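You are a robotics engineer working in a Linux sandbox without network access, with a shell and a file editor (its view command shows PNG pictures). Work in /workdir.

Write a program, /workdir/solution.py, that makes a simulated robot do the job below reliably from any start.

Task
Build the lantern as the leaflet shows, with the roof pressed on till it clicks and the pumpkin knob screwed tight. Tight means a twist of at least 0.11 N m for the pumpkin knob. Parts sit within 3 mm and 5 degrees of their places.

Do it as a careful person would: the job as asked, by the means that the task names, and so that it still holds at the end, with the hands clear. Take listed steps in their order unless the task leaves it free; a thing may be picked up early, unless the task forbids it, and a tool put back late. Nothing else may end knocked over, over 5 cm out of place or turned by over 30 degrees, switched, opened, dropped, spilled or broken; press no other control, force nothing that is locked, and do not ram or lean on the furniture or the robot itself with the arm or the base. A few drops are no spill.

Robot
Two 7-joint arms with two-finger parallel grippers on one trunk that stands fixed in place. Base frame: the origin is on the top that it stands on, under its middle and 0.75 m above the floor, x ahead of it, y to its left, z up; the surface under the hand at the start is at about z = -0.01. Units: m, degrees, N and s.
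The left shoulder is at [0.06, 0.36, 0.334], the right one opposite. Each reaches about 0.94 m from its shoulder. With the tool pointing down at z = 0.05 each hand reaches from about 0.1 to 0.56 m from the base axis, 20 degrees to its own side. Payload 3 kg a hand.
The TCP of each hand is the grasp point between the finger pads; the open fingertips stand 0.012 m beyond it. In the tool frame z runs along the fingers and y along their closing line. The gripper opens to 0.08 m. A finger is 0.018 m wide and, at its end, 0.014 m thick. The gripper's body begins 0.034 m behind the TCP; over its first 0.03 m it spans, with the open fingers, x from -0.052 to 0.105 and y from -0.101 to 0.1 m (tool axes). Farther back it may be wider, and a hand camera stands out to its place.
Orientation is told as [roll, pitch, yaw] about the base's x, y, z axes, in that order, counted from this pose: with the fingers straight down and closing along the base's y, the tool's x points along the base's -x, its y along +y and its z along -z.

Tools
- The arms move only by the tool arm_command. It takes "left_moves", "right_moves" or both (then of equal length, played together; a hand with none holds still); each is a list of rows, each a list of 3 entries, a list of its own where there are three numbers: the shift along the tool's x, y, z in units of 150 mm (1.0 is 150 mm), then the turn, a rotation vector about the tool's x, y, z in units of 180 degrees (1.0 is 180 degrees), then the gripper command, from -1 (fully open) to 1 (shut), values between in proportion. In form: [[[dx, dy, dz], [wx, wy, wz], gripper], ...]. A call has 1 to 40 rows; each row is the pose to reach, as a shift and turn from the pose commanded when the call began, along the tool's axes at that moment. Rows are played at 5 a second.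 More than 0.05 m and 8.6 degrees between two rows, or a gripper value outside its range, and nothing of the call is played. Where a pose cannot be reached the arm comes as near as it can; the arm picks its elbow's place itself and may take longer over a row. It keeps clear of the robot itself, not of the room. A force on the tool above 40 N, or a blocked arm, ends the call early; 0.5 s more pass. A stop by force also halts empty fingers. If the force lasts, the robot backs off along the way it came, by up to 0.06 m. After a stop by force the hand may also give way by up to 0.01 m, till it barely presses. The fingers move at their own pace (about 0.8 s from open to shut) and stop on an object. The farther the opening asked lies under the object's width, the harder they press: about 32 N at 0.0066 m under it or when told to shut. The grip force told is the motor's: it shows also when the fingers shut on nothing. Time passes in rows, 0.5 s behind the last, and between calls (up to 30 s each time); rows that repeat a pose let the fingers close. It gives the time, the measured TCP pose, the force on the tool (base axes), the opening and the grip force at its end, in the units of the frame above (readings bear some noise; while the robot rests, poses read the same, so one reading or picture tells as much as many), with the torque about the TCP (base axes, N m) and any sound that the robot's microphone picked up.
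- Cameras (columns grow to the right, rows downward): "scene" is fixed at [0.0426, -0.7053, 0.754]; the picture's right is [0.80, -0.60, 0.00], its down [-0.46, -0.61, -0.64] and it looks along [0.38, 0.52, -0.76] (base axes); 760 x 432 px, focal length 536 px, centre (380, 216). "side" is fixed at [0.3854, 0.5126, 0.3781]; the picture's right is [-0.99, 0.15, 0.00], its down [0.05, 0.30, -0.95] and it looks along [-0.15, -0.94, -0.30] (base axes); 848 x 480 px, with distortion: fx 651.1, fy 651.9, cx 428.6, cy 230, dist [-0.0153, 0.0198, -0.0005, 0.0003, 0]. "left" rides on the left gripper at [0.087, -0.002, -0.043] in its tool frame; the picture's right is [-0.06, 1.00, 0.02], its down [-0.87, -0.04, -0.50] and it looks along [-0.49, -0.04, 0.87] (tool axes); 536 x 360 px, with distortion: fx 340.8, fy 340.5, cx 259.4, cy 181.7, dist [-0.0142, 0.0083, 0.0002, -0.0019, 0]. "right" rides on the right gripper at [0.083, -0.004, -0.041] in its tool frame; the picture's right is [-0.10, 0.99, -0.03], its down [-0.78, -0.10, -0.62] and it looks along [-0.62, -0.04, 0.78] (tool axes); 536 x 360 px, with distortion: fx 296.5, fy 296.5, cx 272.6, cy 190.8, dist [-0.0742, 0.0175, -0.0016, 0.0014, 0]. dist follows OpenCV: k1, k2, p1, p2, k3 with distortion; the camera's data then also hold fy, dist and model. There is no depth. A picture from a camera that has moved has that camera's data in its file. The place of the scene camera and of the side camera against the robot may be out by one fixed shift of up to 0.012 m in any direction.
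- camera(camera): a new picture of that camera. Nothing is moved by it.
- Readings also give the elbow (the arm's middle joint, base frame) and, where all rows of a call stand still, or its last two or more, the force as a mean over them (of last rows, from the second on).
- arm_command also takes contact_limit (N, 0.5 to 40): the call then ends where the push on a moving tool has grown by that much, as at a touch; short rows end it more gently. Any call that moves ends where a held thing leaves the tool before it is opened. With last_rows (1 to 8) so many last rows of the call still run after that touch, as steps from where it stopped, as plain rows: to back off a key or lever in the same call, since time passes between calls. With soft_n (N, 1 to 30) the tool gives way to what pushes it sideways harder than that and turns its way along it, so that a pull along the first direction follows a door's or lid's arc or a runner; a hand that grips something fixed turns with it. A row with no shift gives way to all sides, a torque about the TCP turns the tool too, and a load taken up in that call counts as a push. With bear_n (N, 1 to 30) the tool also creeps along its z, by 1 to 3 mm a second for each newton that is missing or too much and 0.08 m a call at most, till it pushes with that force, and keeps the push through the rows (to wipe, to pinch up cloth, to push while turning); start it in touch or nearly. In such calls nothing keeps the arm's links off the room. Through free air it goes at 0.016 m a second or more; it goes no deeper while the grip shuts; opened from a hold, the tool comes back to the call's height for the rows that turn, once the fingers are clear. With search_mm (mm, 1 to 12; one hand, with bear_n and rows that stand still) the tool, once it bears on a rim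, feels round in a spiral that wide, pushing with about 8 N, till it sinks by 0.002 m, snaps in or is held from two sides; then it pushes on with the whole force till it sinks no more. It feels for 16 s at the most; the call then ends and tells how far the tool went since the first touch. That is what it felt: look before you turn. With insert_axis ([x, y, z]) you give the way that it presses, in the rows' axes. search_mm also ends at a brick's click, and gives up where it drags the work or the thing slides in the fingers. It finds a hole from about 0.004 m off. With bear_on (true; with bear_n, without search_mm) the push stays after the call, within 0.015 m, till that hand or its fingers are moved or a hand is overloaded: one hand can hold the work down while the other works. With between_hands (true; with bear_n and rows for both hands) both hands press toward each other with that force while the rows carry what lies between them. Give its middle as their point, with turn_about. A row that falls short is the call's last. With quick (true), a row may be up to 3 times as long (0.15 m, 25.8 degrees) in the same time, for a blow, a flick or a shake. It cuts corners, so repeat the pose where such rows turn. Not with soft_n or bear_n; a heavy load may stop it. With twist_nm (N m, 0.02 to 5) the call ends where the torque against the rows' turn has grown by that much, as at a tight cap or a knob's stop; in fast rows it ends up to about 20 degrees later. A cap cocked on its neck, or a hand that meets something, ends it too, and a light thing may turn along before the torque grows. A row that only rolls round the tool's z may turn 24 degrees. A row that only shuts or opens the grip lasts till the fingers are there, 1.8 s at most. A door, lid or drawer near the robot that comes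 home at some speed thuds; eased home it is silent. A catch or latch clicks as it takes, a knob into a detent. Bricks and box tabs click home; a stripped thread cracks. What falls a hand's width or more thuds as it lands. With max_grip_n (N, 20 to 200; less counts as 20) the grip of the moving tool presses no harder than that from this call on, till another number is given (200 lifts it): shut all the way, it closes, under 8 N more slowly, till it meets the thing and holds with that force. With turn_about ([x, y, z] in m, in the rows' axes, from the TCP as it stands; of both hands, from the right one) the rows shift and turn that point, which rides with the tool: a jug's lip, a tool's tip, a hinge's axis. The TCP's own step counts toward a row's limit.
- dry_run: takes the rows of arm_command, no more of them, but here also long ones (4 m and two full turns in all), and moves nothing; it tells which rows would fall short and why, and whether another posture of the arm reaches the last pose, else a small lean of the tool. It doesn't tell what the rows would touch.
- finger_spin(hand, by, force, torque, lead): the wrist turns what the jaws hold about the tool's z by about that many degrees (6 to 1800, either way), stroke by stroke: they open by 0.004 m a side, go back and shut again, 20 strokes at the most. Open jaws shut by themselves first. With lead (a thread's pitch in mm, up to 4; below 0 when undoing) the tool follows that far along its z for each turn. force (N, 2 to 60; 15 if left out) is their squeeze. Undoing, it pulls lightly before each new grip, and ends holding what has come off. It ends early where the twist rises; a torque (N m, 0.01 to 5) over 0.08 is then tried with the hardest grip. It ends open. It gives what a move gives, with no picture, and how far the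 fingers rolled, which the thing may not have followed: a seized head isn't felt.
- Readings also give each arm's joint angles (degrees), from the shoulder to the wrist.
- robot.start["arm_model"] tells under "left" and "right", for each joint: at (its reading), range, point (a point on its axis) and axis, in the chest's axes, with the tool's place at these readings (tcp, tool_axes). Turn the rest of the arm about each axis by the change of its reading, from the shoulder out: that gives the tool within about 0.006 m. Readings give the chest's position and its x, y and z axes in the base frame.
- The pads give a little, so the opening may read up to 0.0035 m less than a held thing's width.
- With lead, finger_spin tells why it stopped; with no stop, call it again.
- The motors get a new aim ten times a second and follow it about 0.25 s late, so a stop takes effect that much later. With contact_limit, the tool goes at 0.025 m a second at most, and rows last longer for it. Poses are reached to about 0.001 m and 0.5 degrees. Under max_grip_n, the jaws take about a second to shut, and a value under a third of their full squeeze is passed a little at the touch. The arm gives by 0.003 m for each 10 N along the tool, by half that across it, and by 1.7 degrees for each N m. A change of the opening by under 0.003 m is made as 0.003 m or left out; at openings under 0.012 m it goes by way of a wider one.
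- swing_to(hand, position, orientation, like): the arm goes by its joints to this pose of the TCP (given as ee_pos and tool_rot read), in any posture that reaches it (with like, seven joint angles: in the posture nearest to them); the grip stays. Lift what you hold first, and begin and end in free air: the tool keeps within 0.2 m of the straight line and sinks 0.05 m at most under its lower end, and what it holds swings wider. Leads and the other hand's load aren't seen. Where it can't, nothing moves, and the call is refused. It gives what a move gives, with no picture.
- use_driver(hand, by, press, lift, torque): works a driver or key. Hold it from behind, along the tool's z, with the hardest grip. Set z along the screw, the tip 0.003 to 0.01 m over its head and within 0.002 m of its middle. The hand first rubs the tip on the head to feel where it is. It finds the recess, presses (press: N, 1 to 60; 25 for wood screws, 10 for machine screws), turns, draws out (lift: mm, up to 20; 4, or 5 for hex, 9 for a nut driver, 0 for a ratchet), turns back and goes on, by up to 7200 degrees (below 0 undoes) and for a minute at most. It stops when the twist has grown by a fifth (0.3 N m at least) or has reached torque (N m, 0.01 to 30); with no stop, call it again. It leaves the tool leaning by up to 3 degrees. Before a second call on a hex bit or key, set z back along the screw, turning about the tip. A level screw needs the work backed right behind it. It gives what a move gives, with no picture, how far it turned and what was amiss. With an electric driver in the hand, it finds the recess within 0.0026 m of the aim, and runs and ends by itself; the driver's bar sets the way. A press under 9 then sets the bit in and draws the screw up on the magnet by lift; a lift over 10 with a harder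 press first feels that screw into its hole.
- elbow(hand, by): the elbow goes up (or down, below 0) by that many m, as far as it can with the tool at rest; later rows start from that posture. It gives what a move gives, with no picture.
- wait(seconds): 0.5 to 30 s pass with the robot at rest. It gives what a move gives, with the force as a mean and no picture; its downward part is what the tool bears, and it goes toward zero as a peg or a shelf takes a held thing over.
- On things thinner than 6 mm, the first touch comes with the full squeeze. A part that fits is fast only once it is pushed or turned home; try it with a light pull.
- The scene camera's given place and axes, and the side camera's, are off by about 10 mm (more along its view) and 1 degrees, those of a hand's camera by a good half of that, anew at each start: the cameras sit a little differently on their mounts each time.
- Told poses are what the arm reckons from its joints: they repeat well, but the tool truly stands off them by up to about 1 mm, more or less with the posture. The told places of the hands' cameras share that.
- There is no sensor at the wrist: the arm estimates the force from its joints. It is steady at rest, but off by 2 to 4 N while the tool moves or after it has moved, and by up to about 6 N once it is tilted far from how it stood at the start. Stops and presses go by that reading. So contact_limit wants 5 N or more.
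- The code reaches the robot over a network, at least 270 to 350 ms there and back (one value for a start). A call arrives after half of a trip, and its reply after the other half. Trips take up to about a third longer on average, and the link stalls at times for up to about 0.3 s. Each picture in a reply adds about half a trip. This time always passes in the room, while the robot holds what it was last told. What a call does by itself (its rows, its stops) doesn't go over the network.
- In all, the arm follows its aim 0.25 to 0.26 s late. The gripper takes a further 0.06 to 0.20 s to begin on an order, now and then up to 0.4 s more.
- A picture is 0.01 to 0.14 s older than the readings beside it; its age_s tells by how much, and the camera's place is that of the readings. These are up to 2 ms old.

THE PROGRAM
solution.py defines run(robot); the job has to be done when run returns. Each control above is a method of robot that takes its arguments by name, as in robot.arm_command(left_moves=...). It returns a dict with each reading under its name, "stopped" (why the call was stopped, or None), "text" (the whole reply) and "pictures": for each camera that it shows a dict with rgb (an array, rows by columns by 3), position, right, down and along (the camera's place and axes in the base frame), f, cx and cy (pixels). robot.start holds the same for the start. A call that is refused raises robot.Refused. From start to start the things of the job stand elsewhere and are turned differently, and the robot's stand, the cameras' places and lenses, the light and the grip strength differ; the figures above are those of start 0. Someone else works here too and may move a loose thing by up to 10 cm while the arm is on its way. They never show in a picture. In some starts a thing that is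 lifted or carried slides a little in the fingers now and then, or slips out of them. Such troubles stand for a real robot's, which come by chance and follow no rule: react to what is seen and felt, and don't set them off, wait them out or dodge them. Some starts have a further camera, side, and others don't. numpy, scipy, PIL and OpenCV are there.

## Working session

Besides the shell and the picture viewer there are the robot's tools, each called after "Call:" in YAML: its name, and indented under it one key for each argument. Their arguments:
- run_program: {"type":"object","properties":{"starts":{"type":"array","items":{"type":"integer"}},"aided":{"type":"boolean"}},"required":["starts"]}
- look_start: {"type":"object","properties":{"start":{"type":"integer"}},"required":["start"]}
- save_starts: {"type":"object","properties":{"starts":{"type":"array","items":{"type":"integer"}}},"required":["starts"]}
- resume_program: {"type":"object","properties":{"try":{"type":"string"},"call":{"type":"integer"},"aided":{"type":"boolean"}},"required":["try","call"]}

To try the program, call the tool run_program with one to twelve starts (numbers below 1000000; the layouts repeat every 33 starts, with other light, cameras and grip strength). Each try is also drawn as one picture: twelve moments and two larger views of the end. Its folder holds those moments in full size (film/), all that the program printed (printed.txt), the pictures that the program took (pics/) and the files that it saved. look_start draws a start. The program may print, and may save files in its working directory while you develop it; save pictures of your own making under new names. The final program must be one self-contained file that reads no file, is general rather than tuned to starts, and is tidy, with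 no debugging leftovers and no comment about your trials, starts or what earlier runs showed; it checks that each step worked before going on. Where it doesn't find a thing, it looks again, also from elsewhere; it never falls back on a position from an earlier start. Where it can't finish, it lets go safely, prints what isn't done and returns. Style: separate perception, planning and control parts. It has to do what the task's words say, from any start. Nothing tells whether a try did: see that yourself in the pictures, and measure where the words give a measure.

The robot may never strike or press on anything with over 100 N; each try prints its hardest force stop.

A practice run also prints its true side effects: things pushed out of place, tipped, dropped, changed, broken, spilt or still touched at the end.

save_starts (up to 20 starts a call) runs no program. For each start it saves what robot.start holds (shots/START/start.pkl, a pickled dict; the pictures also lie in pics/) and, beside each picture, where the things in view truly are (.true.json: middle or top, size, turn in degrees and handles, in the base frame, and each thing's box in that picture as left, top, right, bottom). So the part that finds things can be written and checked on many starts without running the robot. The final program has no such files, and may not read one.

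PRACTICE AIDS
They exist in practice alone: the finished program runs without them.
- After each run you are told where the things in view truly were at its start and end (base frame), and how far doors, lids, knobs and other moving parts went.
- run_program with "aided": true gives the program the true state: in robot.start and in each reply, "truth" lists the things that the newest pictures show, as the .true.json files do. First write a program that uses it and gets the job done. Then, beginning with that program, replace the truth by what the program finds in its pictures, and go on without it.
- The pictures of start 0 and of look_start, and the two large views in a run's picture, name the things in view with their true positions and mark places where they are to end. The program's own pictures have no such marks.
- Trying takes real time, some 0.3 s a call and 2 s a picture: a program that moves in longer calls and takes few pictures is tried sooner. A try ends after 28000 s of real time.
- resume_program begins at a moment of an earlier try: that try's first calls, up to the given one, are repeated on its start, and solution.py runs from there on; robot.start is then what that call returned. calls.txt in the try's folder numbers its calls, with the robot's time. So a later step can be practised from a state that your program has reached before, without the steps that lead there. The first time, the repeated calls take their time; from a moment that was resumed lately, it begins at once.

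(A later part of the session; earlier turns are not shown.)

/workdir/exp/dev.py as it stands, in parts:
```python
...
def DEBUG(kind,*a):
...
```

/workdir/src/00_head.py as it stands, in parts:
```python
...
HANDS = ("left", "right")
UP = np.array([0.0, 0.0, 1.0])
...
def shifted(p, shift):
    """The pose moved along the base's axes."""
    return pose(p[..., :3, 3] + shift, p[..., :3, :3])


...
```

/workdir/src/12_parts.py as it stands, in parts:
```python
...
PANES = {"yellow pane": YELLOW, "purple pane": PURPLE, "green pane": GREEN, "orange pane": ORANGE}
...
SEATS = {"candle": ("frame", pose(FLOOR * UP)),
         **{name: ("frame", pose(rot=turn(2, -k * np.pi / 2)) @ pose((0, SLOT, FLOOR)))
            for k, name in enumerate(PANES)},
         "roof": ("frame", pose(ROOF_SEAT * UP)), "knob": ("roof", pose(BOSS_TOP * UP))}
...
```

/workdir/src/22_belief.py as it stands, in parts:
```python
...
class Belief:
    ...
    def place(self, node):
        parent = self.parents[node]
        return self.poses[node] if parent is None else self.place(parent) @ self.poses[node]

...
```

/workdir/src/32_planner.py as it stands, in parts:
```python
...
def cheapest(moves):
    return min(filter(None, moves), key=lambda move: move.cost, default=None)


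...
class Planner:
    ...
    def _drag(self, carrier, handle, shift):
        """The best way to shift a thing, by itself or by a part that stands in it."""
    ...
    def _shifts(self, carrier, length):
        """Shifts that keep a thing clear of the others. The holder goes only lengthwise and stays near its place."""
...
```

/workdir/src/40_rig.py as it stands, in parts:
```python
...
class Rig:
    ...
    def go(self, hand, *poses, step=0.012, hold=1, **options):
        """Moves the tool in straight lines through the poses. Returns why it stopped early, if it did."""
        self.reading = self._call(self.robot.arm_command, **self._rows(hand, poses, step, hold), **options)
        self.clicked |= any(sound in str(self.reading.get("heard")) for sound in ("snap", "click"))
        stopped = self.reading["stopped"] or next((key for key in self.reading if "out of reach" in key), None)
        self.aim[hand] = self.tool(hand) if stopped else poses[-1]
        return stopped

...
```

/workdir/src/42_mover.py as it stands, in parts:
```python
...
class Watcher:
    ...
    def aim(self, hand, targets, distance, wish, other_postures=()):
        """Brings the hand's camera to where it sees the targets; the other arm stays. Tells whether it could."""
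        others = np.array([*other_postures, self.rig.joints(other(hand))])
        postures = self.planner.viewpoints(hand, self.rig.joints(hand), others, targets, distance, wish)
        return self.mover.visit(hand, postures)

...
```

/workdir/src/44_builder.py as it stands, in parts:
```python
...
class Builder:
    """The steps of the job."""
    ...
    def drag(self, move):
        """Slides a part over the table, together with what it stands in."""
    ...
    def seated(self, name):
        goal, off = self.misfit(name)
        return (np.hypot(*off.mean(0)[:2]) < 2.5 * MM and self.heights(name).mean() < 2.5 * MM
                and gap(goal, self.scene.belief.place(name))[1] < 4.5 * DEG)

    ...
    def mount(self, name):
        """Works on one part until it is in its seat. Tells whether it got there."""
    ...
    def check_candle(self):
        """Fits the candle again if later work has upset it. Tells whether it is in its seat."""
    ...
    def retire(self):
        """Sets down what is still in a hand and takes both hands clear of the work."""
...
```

```bash
cd /workdir && grep -A14 "^CRASH" runs/053_start314/printed.txt | cut -c1-120 | grep -v '\^' | tail -8; awk '/may have left/{f=1} f' runs/053_start335/printed.txt | grep -v "camera\|dry_run\|swing_to" | cut -c1-210 | head -60; cat ov.py | head -30
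```

```text
    try: _run(SPY)
  File "solution.py", line 2699, in _run
    B.seize(m); foot=pose(sc.place('candle')[:3,3]+.019*way); start=B.rig.aim[m.hand]
  File "solution.py", line 2250, in seize
    rig, hand = self.rig, move.hand
AttributeError: 'NoneType' object has no attribute 'hand'

                                                                                                                        
Setback: the candle may have left its seat
STEP candle at 183 cpu 28
  #187 wait {'head pan, tilt': [-22.6, 64.7]}
  #191 wait {'head pan, tilt': [-22.6, 64.7]}
  find candle [0.66 0.57 0.34 0.34]
  #194 wait {'head pan, tilt': [-22.6, 64.7]}
  #197 wait {'head pan, tilt': [-22.6, 64.7]}
  find candle [0.1  0.07 0.05 0.04]
  #202 wait {'head pan, tilt': [-22.6, 64.7]}
  find candle [0.66 0.64 0.16 0.14]
STEP candle at 203 cpu 35
  PLAN candle [('left', 'candle', 4.7, 38, [3.0, 0.0, 9.0], [-1.0, 0.0, 0.3], [-52, 37, -7, -108, -22, 115, -29]), None]
  #204 arm_command left 326.9 [0.4912, 0.36, 0.5389] [-0.1, -4.8, -0.2] q [  0 -25   0 115   0  85   0]  F [-0.6, -0.2, -0.8] -0.01 g 0.0496 0.1 {'head pan, tilt': [-22.6, 64.7]}
  #208 wait {'head pan, tilt': [-22.6, 64.7]}
  update frame=224/309~80 holder=47/47~0 purple=32/34~0 green=30/30~0 roof=23/29~6 yellow=54/82~26 *candle=56/71~15
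  #211 arm_command left 338.1 [0.301, -0.1324, 0.0859] [-0.2, 35.9, -14.7] q [ 50  36   8 105  20  68  30]  F [-2.5, -0.3, 1.1] 0.1 g 0.0496 0.1 {'head pan, tilt': [-22.6, 64.7]}
  #212 wait {'head pan, tilt': [-22.6, 64.7]}
  update frame=166/215~36 holder=28/29~1 green=9/18~6 roof=29/30~1 yellow=38/97~53 *candle=50/71~15
  #214 arm_command left 342.2 [0.2849, -0.1287, 0.0632] [-0.1, 35.8, -14.8] q [ 50  37   8 107  21  65  30]  F [1.6, -0.2, 3.2] 0.13 g 0.0496 0.1 {'head pan, tilt': [-22.6, 64.7]}
  #215 arm_command left 344.0 [0.2837, -0.1285, 0.0625] [0.0, 35.8, -14.6] q [ 50  37   8 108  21  64  30]  F [-2.6, 0.2, 3.4] 0.17 g 0.0366 31.4 {'head pan, tilt': [-22.6, 64.7]}
  #216 arm_command left 347.2 [0.3232, -0.1383, 0.1335] [0.0, 35.8, -14.6] q [ 48  34   8 101  19  75  31]  F [-2.8, 1.7, -0.7] 0.08 g 0.0366 31.7 {'head pan, tilt': [-22.6, 64.7]}
STEP candle at 216 cpu 39
  PLAN handover [('left', 'candle', 1.0, 38, [3.0, -0.0, 9.0], [-1.0, 0.0, 0.3], [-28, -18, 14, -141, -46, 105, 127]), ('right', 'candle', 1.0, 38, [0.0, 0.0, 46.0], [0.0, 0.0, -1.0], [59, -5, -9, -146, -18, 19
  #217 arm_command left 351.3 [0.3231, -0.1382, 0.1737] [0.0, 35.8, -14.6] q [ 48  30   8 100  19  79  33]  F [-1.8, 1.4, -0.8] 0.04 g 0.0366 31.7 {'head pan, tilt': [-22.6, 64.7]}
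  #219 wait {'head pan, tilt': [-22.6, 64.7]}
  update frame=26/36~3 holder=23/24~0 purple=13/15~0 green=17/29~0 orange=9/22~2 knob=13/13~0 yellow=9/14~2 *candle=31/35~4
  #221 arm_command right 359.6 [0.4907, -0.3597, 0.5394] [0.1, -5.1, -0.2] q [  1 -25   0 115   0  85   0]  F [-0.5, -0.2, -1.6] 0.15 g 0.0511 0.2 {'head pan, tilt': [-22.6, 64.7]}
  #225 wait {'head pan, tilt': [-22.6, 64.7]}
  update roof=12/27~11 *candle=58/79~6
  #228 arm_command right 371.0 [0.3814, 0.0916, 0.3823] [-43.4, 39.4, -178.9] q [  56  -11   -8  149  -27  -15 -120]  F [-0.2, 0.1, -2.5] 0.06 g 0.0511 0.1 {'head pan, tilt': [-22.6, 64.7]}
  #229 wait {'head pan, tilt': [-22.6, 64.7]}
  update *candle=79/104~5
  #231 arm_command right 375.0 [0.3952, 0.1121, 0.3658] [-43.1, 38.9, -178.7] q [  55   -5   -6  145  -26  -16 -121]  F [1.2, -0.1, -3.2] 0.25 g 0.0511 0.0 {'head pan, tilt': [-22.6, 64.7]}
  #232 arm_command right 377.0 [0.3952, 0.1119, 0.3655] [-43.0, 38.9, -178.6] q [  55   -5   -6  145  -26  -16 -121]  F [1.2, 0.1, -3.1] 0.2 g 0.0377 31.9 {'head pan, tilt': [-22.6, 64.7]}
  #233 arm_command left 378.4 [0.4122, 0.1402, 0.3481] [6.1, -49.0, -124.5] q [  28  -18  -15  141   45   75 -126]  F [-1.7, 0.1, -2.2] 0.3 g 0.0507 0.0 {'head pan, tilt': [-22.6, 64.7]}
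  #234 arm_command left 381.6 [0.4412, 0.1985, 0.4033] [6.1, -48.9, -124.4] q [  25  -18  -20  132   40   86 -125]  F [-1.9, -1.0, -1.1] 0.18 g 0.0507 0.0 {'head pan, tilt': [-22.6, 64.7]}
STEP candle at 234 cpu 42
  #244 wait {'head pan, tilt': [-22.6, 64.7]}
  update *frame=413/438~20+157/205~45 holder=70/72~2+27/28~0 purple=40/52~0+14/26~0 green=28/28~0+8/18~2 orange=41/47~1+16/22~3 roof=0/0~0+99/106~7 knob=0/0~0+15/16~0 yellow=40/81~41+32/33~1 *candle=73/90~17+9/
  misfit candle [[-1.17, 0.37, -97.91], [-1.17, 0.37, -98.1], [-1.17, 0.37, -98.13], [-1.17, 0.38, -97.88]]
  #247 arm_command right 407.9 [0.3073, -0.1351, 0.0734] [-0.1, 0.4, -31.4] q [ 54   3 -11 167   6  10  70]  F [-1.8, -0.1, 6.5] 0.16 g 0.0377 32.0 {'head pan, tilt': [-22.6, 64.7]}
  #248 wait {'head pan, tilt': [-22.6, 64.7]}
  update *frame=185/281~81+115/167~50 holder=13/14~1+14/16~0 purple=11/14~0+0/0~0 roof=0/0~0+100/106~6 knob=0/0~0+16/16~0 yellow=135/137~2+32/33~1 *candle=12/23~11+10/21~4
  update *frame=186/281~80+114/167~51 holder=13/14~1+14/16~0 purple=11/14~0+0/0~0 green=0/0~0+6/12~6 roof=0/0~0+100/106~6 knob=0/0~0+16/16~0 yellow=135/137~2+32/33~1 *candle=12/23~11+10/21~4
  update *frame=184/280~81+115/167~50 holder=13/14~1+14/16~0 purple=11/14~0+0/0~0 roof=0/0~0+100/106~6 knob=0/0~0+16/16~0 yellow=135/137~2+32/33~1 *candle=12/23~11+11/22~4
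  update *frame=185/281~81+114/171~52 holder=13/14~1+14/17~0 purple=11/14~0+0/0~0 roof=0/0~0+100/106~6 knob=0/0~0+16/16~0 yellow=135/137~2+32/33~1 *candle=10/26~7+4/18~4
  update *frame=185/281~81+115/171~51 holder=13/14~1+14/17~0 purple=11/14~0+0/0~0 roof=0/0~0+100/106~6 knob=0/0~0+16/16~0 yellow=135/137~2+32/33~1 *candle=10/25~8+4/18~5
  misfit candle [[0.13, 0.27, -6.63], [0.13, 0.27, -6.51], [0.13, 0.27, -6.56], [0.13, 0.27, -6.58]]
  #251 arm_command right 413.5 [0.307, -0.1346, 0.0733] [0.0, 0.4, -31.3] q [ 54   3 -11 167   6  10  69]  F [0.1, -1.0, -1.4] 0.12 g 0.0377 31.8 {'stopped': "stopped in row 8 (right hand): the force on the too
  #252 arm_command right 415.1 [0.3077, -0.1347, 0.0884] [0.0, 0.4, -31.3] q [ 54  -1 -12 167   1  13  72]  F [-1.8, 0.4, -2.3] 0.0 g 0.0377 31.8 {'head pan, tilt': [-22.6, 64.7]}
Setback: the candle met something on the way to its seat
STEP candle at 252 cpu 45
  #253 arm_command right 417.6 [0.3073, -0.135, 0.1686] [0.0, 0.4, -31.3] q [ 50 -19 -10 167  -5  32  77]  F [-0.7, 1.1, -2.5] 0.07 g 0.0377 31.9 {'head pan, tilt': [-22.6, 64.7]}
  #258 wait {'head pan, tilt': [-22.6, 64.7]}
  update *frame=393/437~35+175/219~38 holder=67/71~3+49/52~0 purple=40/52~0+4/10~0 green=27/28~0+18/24~0 orange=43/47~1+26/34~2 roof=0/0~0+68/71~3 knob=0/0~0+12/15~0 yellow=36/42~6+9/15~3 *candle=67/91~24+17/37
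  misfit candle [[-0.01, 0.39, -97.91], [-0.01, 0.39, -97.72], [-0.01, 0.39, -97.74], [-0.01, 0.39, -97.89]]
  #261 arm_command right 430.2 [0.3073, -0.1346, 0.0729] [-0.1, -0.1, -30.9] q [ 53   3 -10 167   2  10  72]  F [-0.2, -1.6, -2.1] 0.18 g 0.0377 31.8 {'stopped': "stopped in row 23 (right hand): the force on th
  #262 arm_command right 431.9 [0.3074, -0.1345, 0.0881] [-0.1, -0.1, -31.0] q [ 52   0 -10 167  -1  13  74]  F [-1.0, -1.2, -2.8] -0.08 g 0.0377 31.4 {'head pan, tilt': [-22.6, 64.7]}
Setback: the candle met something on the way to its seat
STEP candle at 262 cpu 46
"""ov.py RUN n1 n2 ... : overlays of the last fit at call n (or raw picture)"""
from lib import *
os.system("rm -f v/a.png")
run=sys.argv[1]; d=rundir(run); L=load(d); F,S=pickle.load(open(d+'/fits.pkl','rb')); ims=[]
rig=Rig(Fake(L[0][2]))
for n in map(int,sys.argv[2:]):
    f=[f for f in F if f[0]>=n]; 
    if not f or f[0][0]>n+3:
        while L[n][0]!='camera': n+=1
        im=cv2.resize(list(L[n][2]['pictures'].values())[0]['rgb'][...,::-1],None,fx=2,fy=2); cv2.putText(im,str(n),(3,22),0,.8,(0,255,255),2); ims.append(im); continue
    n=f[0][0]; f=[x for x in f if x[0]==n][-1]; b=Belief(f[1],f[2],np.zeros((6*len(f[1]),)*2))
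    for j,(h,st) in enumerate(f[3]):
        k=n-len(f[3])+1+j; rig.reading=[r for c,_,r in L[:k] if isinstance(r,dict) and 'left_ee_pos' in r][-1]
        v=View(L[k][2]['pictures'][h],h,st,rig.arms[h].bracket,rig.balls(),b.places()); im=draw(b,v); cv2.putText(im,f'{k} {h}',(3,22),0,.8,(0,255,255),2); ims.append(im)
mont(ims,'v/a.png',2 if len(ims)<7 else 3,900 if len(ims)<7 else 620)
```

```bash
cd /workdir && cat > exp/x5.py <<'EOF'

def _run(robot):
    B=Builder(robot); sc,P=B.scene,B.planner
    for hand in HANDS:
        tool = B.rig.aim[hand]; B.rig.go(hand, shifted(tool, max(0.42 - tool[2, 3], 0) * UP), step=0.03)
    for name in list(SEATS)[:5]:
        if not B.mount(name): break
        if name=='candle':
            m=cheapest(P._drag('frame','candle',s) for s in P._shifts('frame',.036)); DEBUG('plan','shove',m)
            if m:
                a=sc.place('frame')[:3,3]; print('EXPERIMENT shift',(m.place-sc.place('candle'))[:3,3])
                try: B.drag(m)
                except Setback as e: print('Setback:',e)
                print('EXPERIMENT went',sc.place('frame')[:3,3]-a)
        if name in PANES:
            print('EXPERIMENT check',name,sc.unseen,B.seated('candle'),len(SPY.log)); sc.unseen.add('candle')
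            if not B.check_candle(): break
            print('EXPERIMENT back at',len(SPY.log))
    B.retire(); print('The done',B.done)
EOF
./mk exp/dev.py exp/x5.py
```

```text
(no output)
```

Call:
run_program:
  starts: [314,330,331,332,333]
  aided: true

```text
start 314: the program ran to its end; ended at 766 s after 439 calls; force stops 0; side effects: none; picture: runs/054_start314/film.png
truly, at the start (base frame, m): lantern frame middle [0.305, -0.522, 0.04], turned 17.0 degrees; battery candle middle [0.122, -0.562, 0.029], turned -174.0 degrees; orange pane middle [0.362, -0.355, 0.038], turned 52.0 degrees; green pane middle [0.289, -0.299, 0.038], turned -128.0 degrees; purple pane middle [0.253, -0.271, 0.038], turned -128.0 degrees; yellow pane middle [0.329, -0.33, 0.038], turned 52.0 degrees; lantern roof middle [0.352, -0.727, 0.025], turned 178.0 degrees; pumpkin knob middle [0.143, -0.731, 0.008], turned -103.0 degrees; spider leaflet middle [0.617, 0.092, 0.126], turned -90.0 degrees; lantern leaflet middle [0.582, -0.459, 0.126], turned -90.0 degrees; sweet dish middle [0.453, -0.088, 0.008], turned 96.0 degrees; pane holder middle [0.309, -0.314, 0.003], turned -128.0 degrees; thumb knob middle [0.462, -0.215, 0.013], turned 92.0 degrees; green spider leg middle [0.357, -0.121, 0.026], turned -90.0 degrees; green spider leg middle [0.315, -0.121, 0.026], turned -90.0 degrees
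truly, at the end (base frame, m): lantern frame middle [0.305, -0.549, 0.04], turned 16.0 degrees; battery candle middle [0.305, -0.549, 0.043], turned -171.0 degrees; orange pane middle [0.259, -0.562, 0.046], turned -74.0 degrees; green pane middle [0.318, -0.595, 0.046], turned -164.0 degrees; purple pane middle [0.351, -0.535, 0.046], turned 106.0 degrees; yellow pane middle [0.292, -0.503, 0.046], turned 16.0 degrees; lantern roof middle [0.352, -0.727, 0.025], turned 178.0 degrees; pumpkin knob middle [0.143, -0.731, 0.008], turned -103.0 degrees; lantern leaflet middle [0.582, -0.459, 0.126], turned -90.0 degrees; pane holder middle [0.308, -0.314, 0.003], turned -128.0 degrees; thumb knob middle [0.462, -0.215, 0.013], turned 92.0 degrees; green spider leg middle [0.357, -0.121, 0.026], turned -90.0 degrees; green spider leg middle [0.315, -0.121, 0.026], turned -90.0 degrees; green spider leg middle [0.273, -0.121, 0.026], turned -90.0 degrees; green spider leg middle [0.231, -0.121, 0.026], turned -90.0 degrees

start 330: the program ran to its end; ended at 718 s after 422 calls; force stops 0; side effects: none; picture: runs/054_start330/film.png
truly, at the start (base frame, m): lantern frame middle [0.297, -0.19, 0.044], turned -95.0 degrees; battery candle middle [0.058, -0.194, 0.034], turned -138.0 degrees; orange pane middle [0.353, 0.052, 0.043], turned 125.0 degrees; green pane middle [0.278, 0.0, 0.043], turned -55.0 degrees; purple pane middle [0.24, -0.026, 0.043], turned -55.0 degrees; yellow pane middle [0.319, 0.029, 0.043], turned 125.0 degrees; lantern roof middle [0.237, -0.386, 0.029], turned -85.0 degrees; pumpkin knob middle [0.332, -0.311, 0.013], turned -142.0 degrees; lantern leaflet middle [0.59, -0.237, 0.131], turned -97.0 degrees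; skeleton leaflet middle [0.426, -0.704, 0.131], turned -127.0 degrees; skeleton arm middle [0.221, -0.534, 0.094], turned -95.0 degrees; skeleton arm middle [0.178, -0.531, 0.094], turned -95.0 degrees; thumb knob middle [0.41, 0.111, 0.018], turned 81.0 degrees; limb holder middle [0.177, -0.535, 0.033], turned -95.0 degrees; pane holder middle [0.298, 0.014, 0.007], turned -55.0 degrees; skeleton leg middle [0.102, -0.504, 0.043], turned -95.0 degrees
truly, at the end (base frame, m): lantern frame middle [0.324, -0.192, 0.044], turned -95.0 degrees; battery candle middle [0.325, -0.192, 0.048], turned -141.0 degrees; orange pane middle [0.276, -0.187, 0.051], turned 85.0 degrees; green pane middle [0.319, -0.24, 0.051], turned 175.0 degrees; purple pane middle [0.372, -0.196, 0.051], turned -95.0 degrees; yellow pane middle [0.329, -0.144, 0.051], turned -5.0 degrees; lantern roof middle [0.237, -0.386, 0.029], turned -85.0 degrees; pumpkin knob middle [0.332, -0.311, 0.013], turned -142.0 degrees; pane holder middle [0.298, 0.014, 0.007], turned -55.0 degrees; thumb knob middle [0.41, 0.111, 0.018], turned 81.0 degrees; lantern leaflet middle [0.59, -0.237, 0.131], turned -97.0 degrees

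start 331: the program ran to its end; ended at 683 s after 427 calls; force stops 0; side effects: none; picture: runs/054_start331/film.png
truly, at the start (base frame, m): lantern frame middle [0.362, -0.481, 0.043], turned -85.0 degrees; battery candle middle [0.449, -0.59, 0.033], turned -3.0 degrees; orange pane middle [0.308, -0.336, 0.042], turned 81.0 degrees; green pane middle [0.403, -0.351, 0.042], turned 81.0 degrees; purple pane middle [0.444, -0.357, 0.042], turned -99.0 degrees; yellow pane middle [0.353, -0.343, 0.042], turned -99.0 degrees; lantern roof middle [0.182, -0.625, 0.028], turned -23.0 degrees; pumpkin knob middle [0.45, -0.464, 0.012], turned 179.0 degrees; spider leaflet middle [0.618, 0.122, 0.13], turned -86.0 degrees; sweet dish middle [0.472, -0.059, 0.011], turned 94.0 degrees; thumb knob middle [0.43, -0.143, 0.017], turned 96.0 degrees; lantern leaflet middle [0.632, -0.407, 0.13], turned -92.0 degrees; green spider leg middle [0.373, -0.109, 0.03], turned -86.0 degrees; pane holder middle [0.378, -0.347, 0.006], turned -99.0 degrees; green spider leg middle [0.331, -0.111, 0.03], turned -86.0 degrees; green leg holder middle [0.308, -0.085, 0.01], turned -86.0 degrees
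truly, at the end (base frame, m): lantern frame middle [0.334, -0.482, 0.043], turned -85.0 degrees; battery candle middle [0.333, -0.482, 0.047], turned 106.0 degrees; orange pane middle [0.286, -0.487, 0.05], turned -85.0 degrees; green pane middle [0.337, -0.53, 0.05], turned 5.0 degrees; purple pane middle [0.381, -0.478, 0.05], turned -85.0 degrees; yellow pane middle [0.33, -0.435, 0.05], turned -175.0 degrees; lantern roof middle [0.182, -0.625, 0.028], turned -23.0 degrees; pumpkin knob middle [0.45, -0.464, 0.012], turned 179.0 degrees; skeleton arm middle [0.285, -0.85, 0.093], turned -86.0 degrees; skeleton leg middle [0.207, -0.836, 0.042], turned -86.0 degrees; skeleton arm middle [0.329, -0.847, 0.093], turned -86.0 degrees; limb holder middle [0.285, -0.854, 0.032], turned -86.0 degrees; skeleton leg middle [0.21, -0.884, 0.042], turned -86.0 degrees; skull middle [0.112, -0.833, 0.02], turned -111.0 degrees; pane holder middle [0.378, -0.347, 0.006], turned -99.0 degrees

start 332: the program ran to its end; ended at 719 s after 442 calls; force stops 0; side effects: none; picture: runs/054_start332/film.png
truly, at the start (base frame, m): lantern frame middle [0.328, -0.143, 0.043], turned -30.0 degrees; battery candle middle [0.143, -0.075, 0.032], turned 46.0 degrees; orange pane middle [0.27, 0.025, 0.041], turned 84.0 degrees; green pane middle [0.366, 0.015, 0.041], turned 84.0 degrees; purple pane middle [0.407, 0.01, 0.041], turned -96.0 degrees; yellow pane middle [0.316, 0.02, 0.041], turned -96.0 degrees; lantern roof middle [0.332, -0.311, 0.028], turned -100.0 degrees; pumpkin knob middle [0.176, -0.197, 0.011], turned 163.0 degrees; lantern leaflet middle [0.593, -0.085, 0.129], turned -77.0 degrees; skeleton arm middle [0.316, -0.529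, 0.092], turned -84.0 degrees; thumb knob middle [0.417, 0.125, 0.016], turned 98.0 degrees; skeleton arm middle [0.272, -0.533, 0.092], turned -84.0 degrees; pane holder middle [0.341, 0.018, 0.006], turned -96.0 degrees; limb holder middle [0.272, -0.537, 0.032], turned -84.0 degrees; green spider leg middle [0.337, 0.211, 0.029], turned -84.0 degrees; sweet dish middle [0.435, 0.253, 0.011], turned 97.0 degrees
truly, at the end (base frame, m): lantern frame middle [0.307, -0.122, 0.043], turned -31.0 degrees; battery candle middle [0.307, -0.122, 0.046], turned 123.0 degrees; orange pane middle [0.283, -0.164, 0.049], turned 149.0 degrees; green pane middle [0.348, -0.147, 0.049], turned 59.0 degrees; purple pane middle [0.331, -0.081, 0.049], turned -31.0 degrees; yellow pane middle [0.266, -0.098, 0.049], turned -121.0 degrees; lantern roof middle [0.332, -0.311, 0.028], turned -100.0 degrees; pumpkin knob middle [0.176, -0.197, 0.011], turned 163.0 degrees; lantern leaflet middle [0.593, -0.085, 0.129], turned -77.0 degrees; pane holder middle [0.34, 0.018, 0.006], turned -96.0 degrees; thumb knob middle [0.417, 0.125, 0.016], turned 98.0 degrees

start 333: the program ran to its end; ended at 814 s after 454 calls; force stops 0; side effects: none; picture: runs/054_start333/film.png
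truly, at the start (base frame, m): lantern frame middle [0.296, -0.17, 0.036], turned 77.0 degrees; battery candle middle [0.126, -0.217, 0.026], turned 129.0 degrees; orange pane middle [0.374, -0.391, 0.035], turned 94.0 degrees; green pane middle [0.237, -0.401, 0.035], turned -86.0 degrees; purple pane middle [0.333, -0.394, 0.035], turned 94.0 degrees; yellow pane middle [0.283, -0.398, 0.035], turned -86.0 degrees; lantern roof middle [0.244, -0.01, 0.021], turned 94.0 degrees; pumpkin knob middle [0.156, -0.127, 0.005], turned 156.0 degrees; lantern leaflet middle [0.541, -0.267, 0.123], turned -91.0 degrees; skeleton arm middle [0.191, -0.557, 0.086], turned -96.0 degrees; pane holder middle [0.308, -0.396, -0.001], turned -86.0 degrees; skeleton leaflet middle [0.397, -0.75, 0.123], turned -46.0 degrees; thumb knob middle [0.421, 0.07, 0.01], turned 35.0 degrees; skeleton arm middle [0.147, -0.553, 0.086], turned -96.0 degrees; green spider leg middle [0.364, 0.162, 0.023], turned -96.0 degrees; limb holder middle [0.146, -0.556, 0.025], turned -96.0 degrees
truly, at the end (base frame, m): lantern frame middle [0.298, -0.2, 0.036], turned 78.0 degrees; battery candle middle [0.298, -0.201, 0.04], turned 159.0 degrees; orange pane middle [0.288, -0.247, 0.043], turned -11.0 degrees; green pane middle [0.345, -0.21, 0.043], turned 78.0 degrees; purple pane middle [0.308, -0.154, 0.043], turned 168.0 degrees; yellow pane middle [0.251, -0.19, 0.043], turned -102.0 degrees; lantern roof middle [0.244, -0.01, 0.021], turned 94.0 degrees; pumpkin knob middle [0.156, -0.127, 0.005], turned 156.0 degrees; thumb knob middle [0.421, 0.07, 0.01], turned 35.0 degrees; lantern leaflet middle [0.541, -0.267, 0.123], turned -91.0 degrees; green spider leg middle [0.322, 0.167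, 0.023], turned -96.0 degrees; green spider leg middle [0.281, 0.171, 0.023], turned -96.0 degrees; green spider leg middle [0.364, 0.162, 0.023], turned -96.0 degrees; green spider leg middle [0.239, 0.176, 0.023], turned -96.0 degrees; green leg holder middle [0.305, 0.197, 0.003], turned -96.0 degrees; pane holder middle [0.325, -0.394, -0.001], turned -85.0 degrees
```

```bash
cd /workdir && for d in runs/054_*; do echo "== $d"; grep "^EXPER\|^Setback\|^CRASH\|^The\|find candle" $d/printed.txt | grep -v "may have left" | uniq -c | cut -c9-100 | sed 's/EXPERIMENT //; s/  find candle//' | head -40 | tr '\n' '|'; echo; done
```

```text
== runs/054_start314
 [0.81 0.29 0.26 0.22]|shift [ 0.0002 -0.0346  0.    ]|went [-0.0003 -0.0269  0.    ]|check yellow pane set() True 182| [0.87 0.48 0.41 0.18]| [0.81 0.75 0.58 0.27]|back at 203|check purple pane set() True 262| [0.93 0.93 0.76 0.64]| [0.75 0.72 0.55 0.22]|back at 283|check green pane set() True 342| [0.8  0.29 0.16 0.14]| [0.79 0.72 0.57 0.16]|back at 363|check orange pane set() True 414| [0.62 0.33 0.13 0.12]| [0.72 0.69 0.51 0.18]|back at 440|The done ['yellow pane', 'purple pane', 'green pane', 'orange pane', 'candle']|
== runs/054_start330
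 [0.89 0.37 0.35 0.32]|shift [ 0.036  -0.0013  0.    ]|went [ 0.0269 -0.0017 -0.    ]|check yellow pane set() True 180| [0.74 0.32 0.13 0.11]| [0.84 0.84 0.58 0.24]|back at 202|check purple pane set() True 255| [0.88 0.57 0.49 0.42]| [0.77 0.76 0.61 0.22]|back at 279|check green pane set() True 317| [0.81 0.15 0.13 0.12]| [0.95 0.89 0.63 0.14]|back at 341|check orange pane set() True 397| [0.83 0.35 0.29 0.21]| [0.87 0.8  0.63 0.36]|back at 423|The done ['yellow pane', 'purple pane', 'green pane', 'orange pane', 'candle']|
== runs/054_start331
 [0.87 0.28 0.25 0.23]|shift [-0.0357 -0.0005  0.    ]|went [-0.0292 -0.0016 -0.    ]|check yellow pane {'purple pane'} True 183| [0.79 0.31 0.3  0.3 ]| [0.69 0.67 0.53 0.18]|back at 204|check purple pane set() True 250| [0.87 0.31 0.24 0.11]| [0.72 0.7  0.57 0.08]|back at 270|check green pane set() True 319| [0.79 0.35 0.29 0.15]| [0.65 0.6  0.5  0.15]|back at 345|check orange pane set() True 403| [0.74 0.18 0.12 0.11]| [0.56 0.52 0.39 0.27]|back at 428|The done ['yellow pane', 'purple pane', 'green pane', 'orange pane', 'candle']|
== runs/054_start332
 [0.92 0.38 0.31 0.26]|shift [-0.0256  0.026   0.    ]|went [-0.0207  0.0214  0.    ]|check yellow pane set() True 189| [0.87 0.68 0.53 0.49]| [0.97 0.9  0.73 0.28]|back at 212|check purple pane set() True 268| [1.01 0.64 0.51 0.42]| [0.83 0.8  0.63 0.37]|back at 290|check green pane set() True 343| [0.79 0.21 0.17 0.14]| [0.81 0.8  0.63 0.25]|back at 368|check orange pane set() True 418| [0.65 0.52 0.44 0.43]| [0.8  0.74 0.54 0.32]|back at 443|The done ['yellow pane', 'purple pane', 'green pane', 'orange pane', 'candle']|
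== runs/054_start333
 [0.86 0.39 0.34 0.26]|shift [ 0.0014 -0.0372  0.    ]|went [ 0.0029 -0.0307  0.0003]|check yellow pane set() True 179| [0.93 0.39 0.3  0.27]| [0.79 0.73 0.55 0.24]|back at 201|check purple pane set() True 259| [0.87 0.53 0.42 0.21]| [0.86 0.81 0.58 0.2 ]|back at 282|check green pane set() True 352| [0.7  0.57 0.51 0.43]| [0.62 0.59 0.45 0.22]|back at 373|check orange pane set() True 431| [0.67 0.25 0.18 0.16]| [0.58 0.57 0.44 0.18]|back at 455|The done ['yellow pane', 'purple pane', 'green pane', 'orange pane', 'candle']|
```

```bash
cd /workdir && ./mk && cp solution.py old/final_055.py && cp -r src old/src_055; grep -c "DEBUG" solution.py; awk 'length>120' solution.py; md5sum solution.py
```

```text
0
1fb9755b5a1f754e34ce1aabe46916d9  solution.py
```

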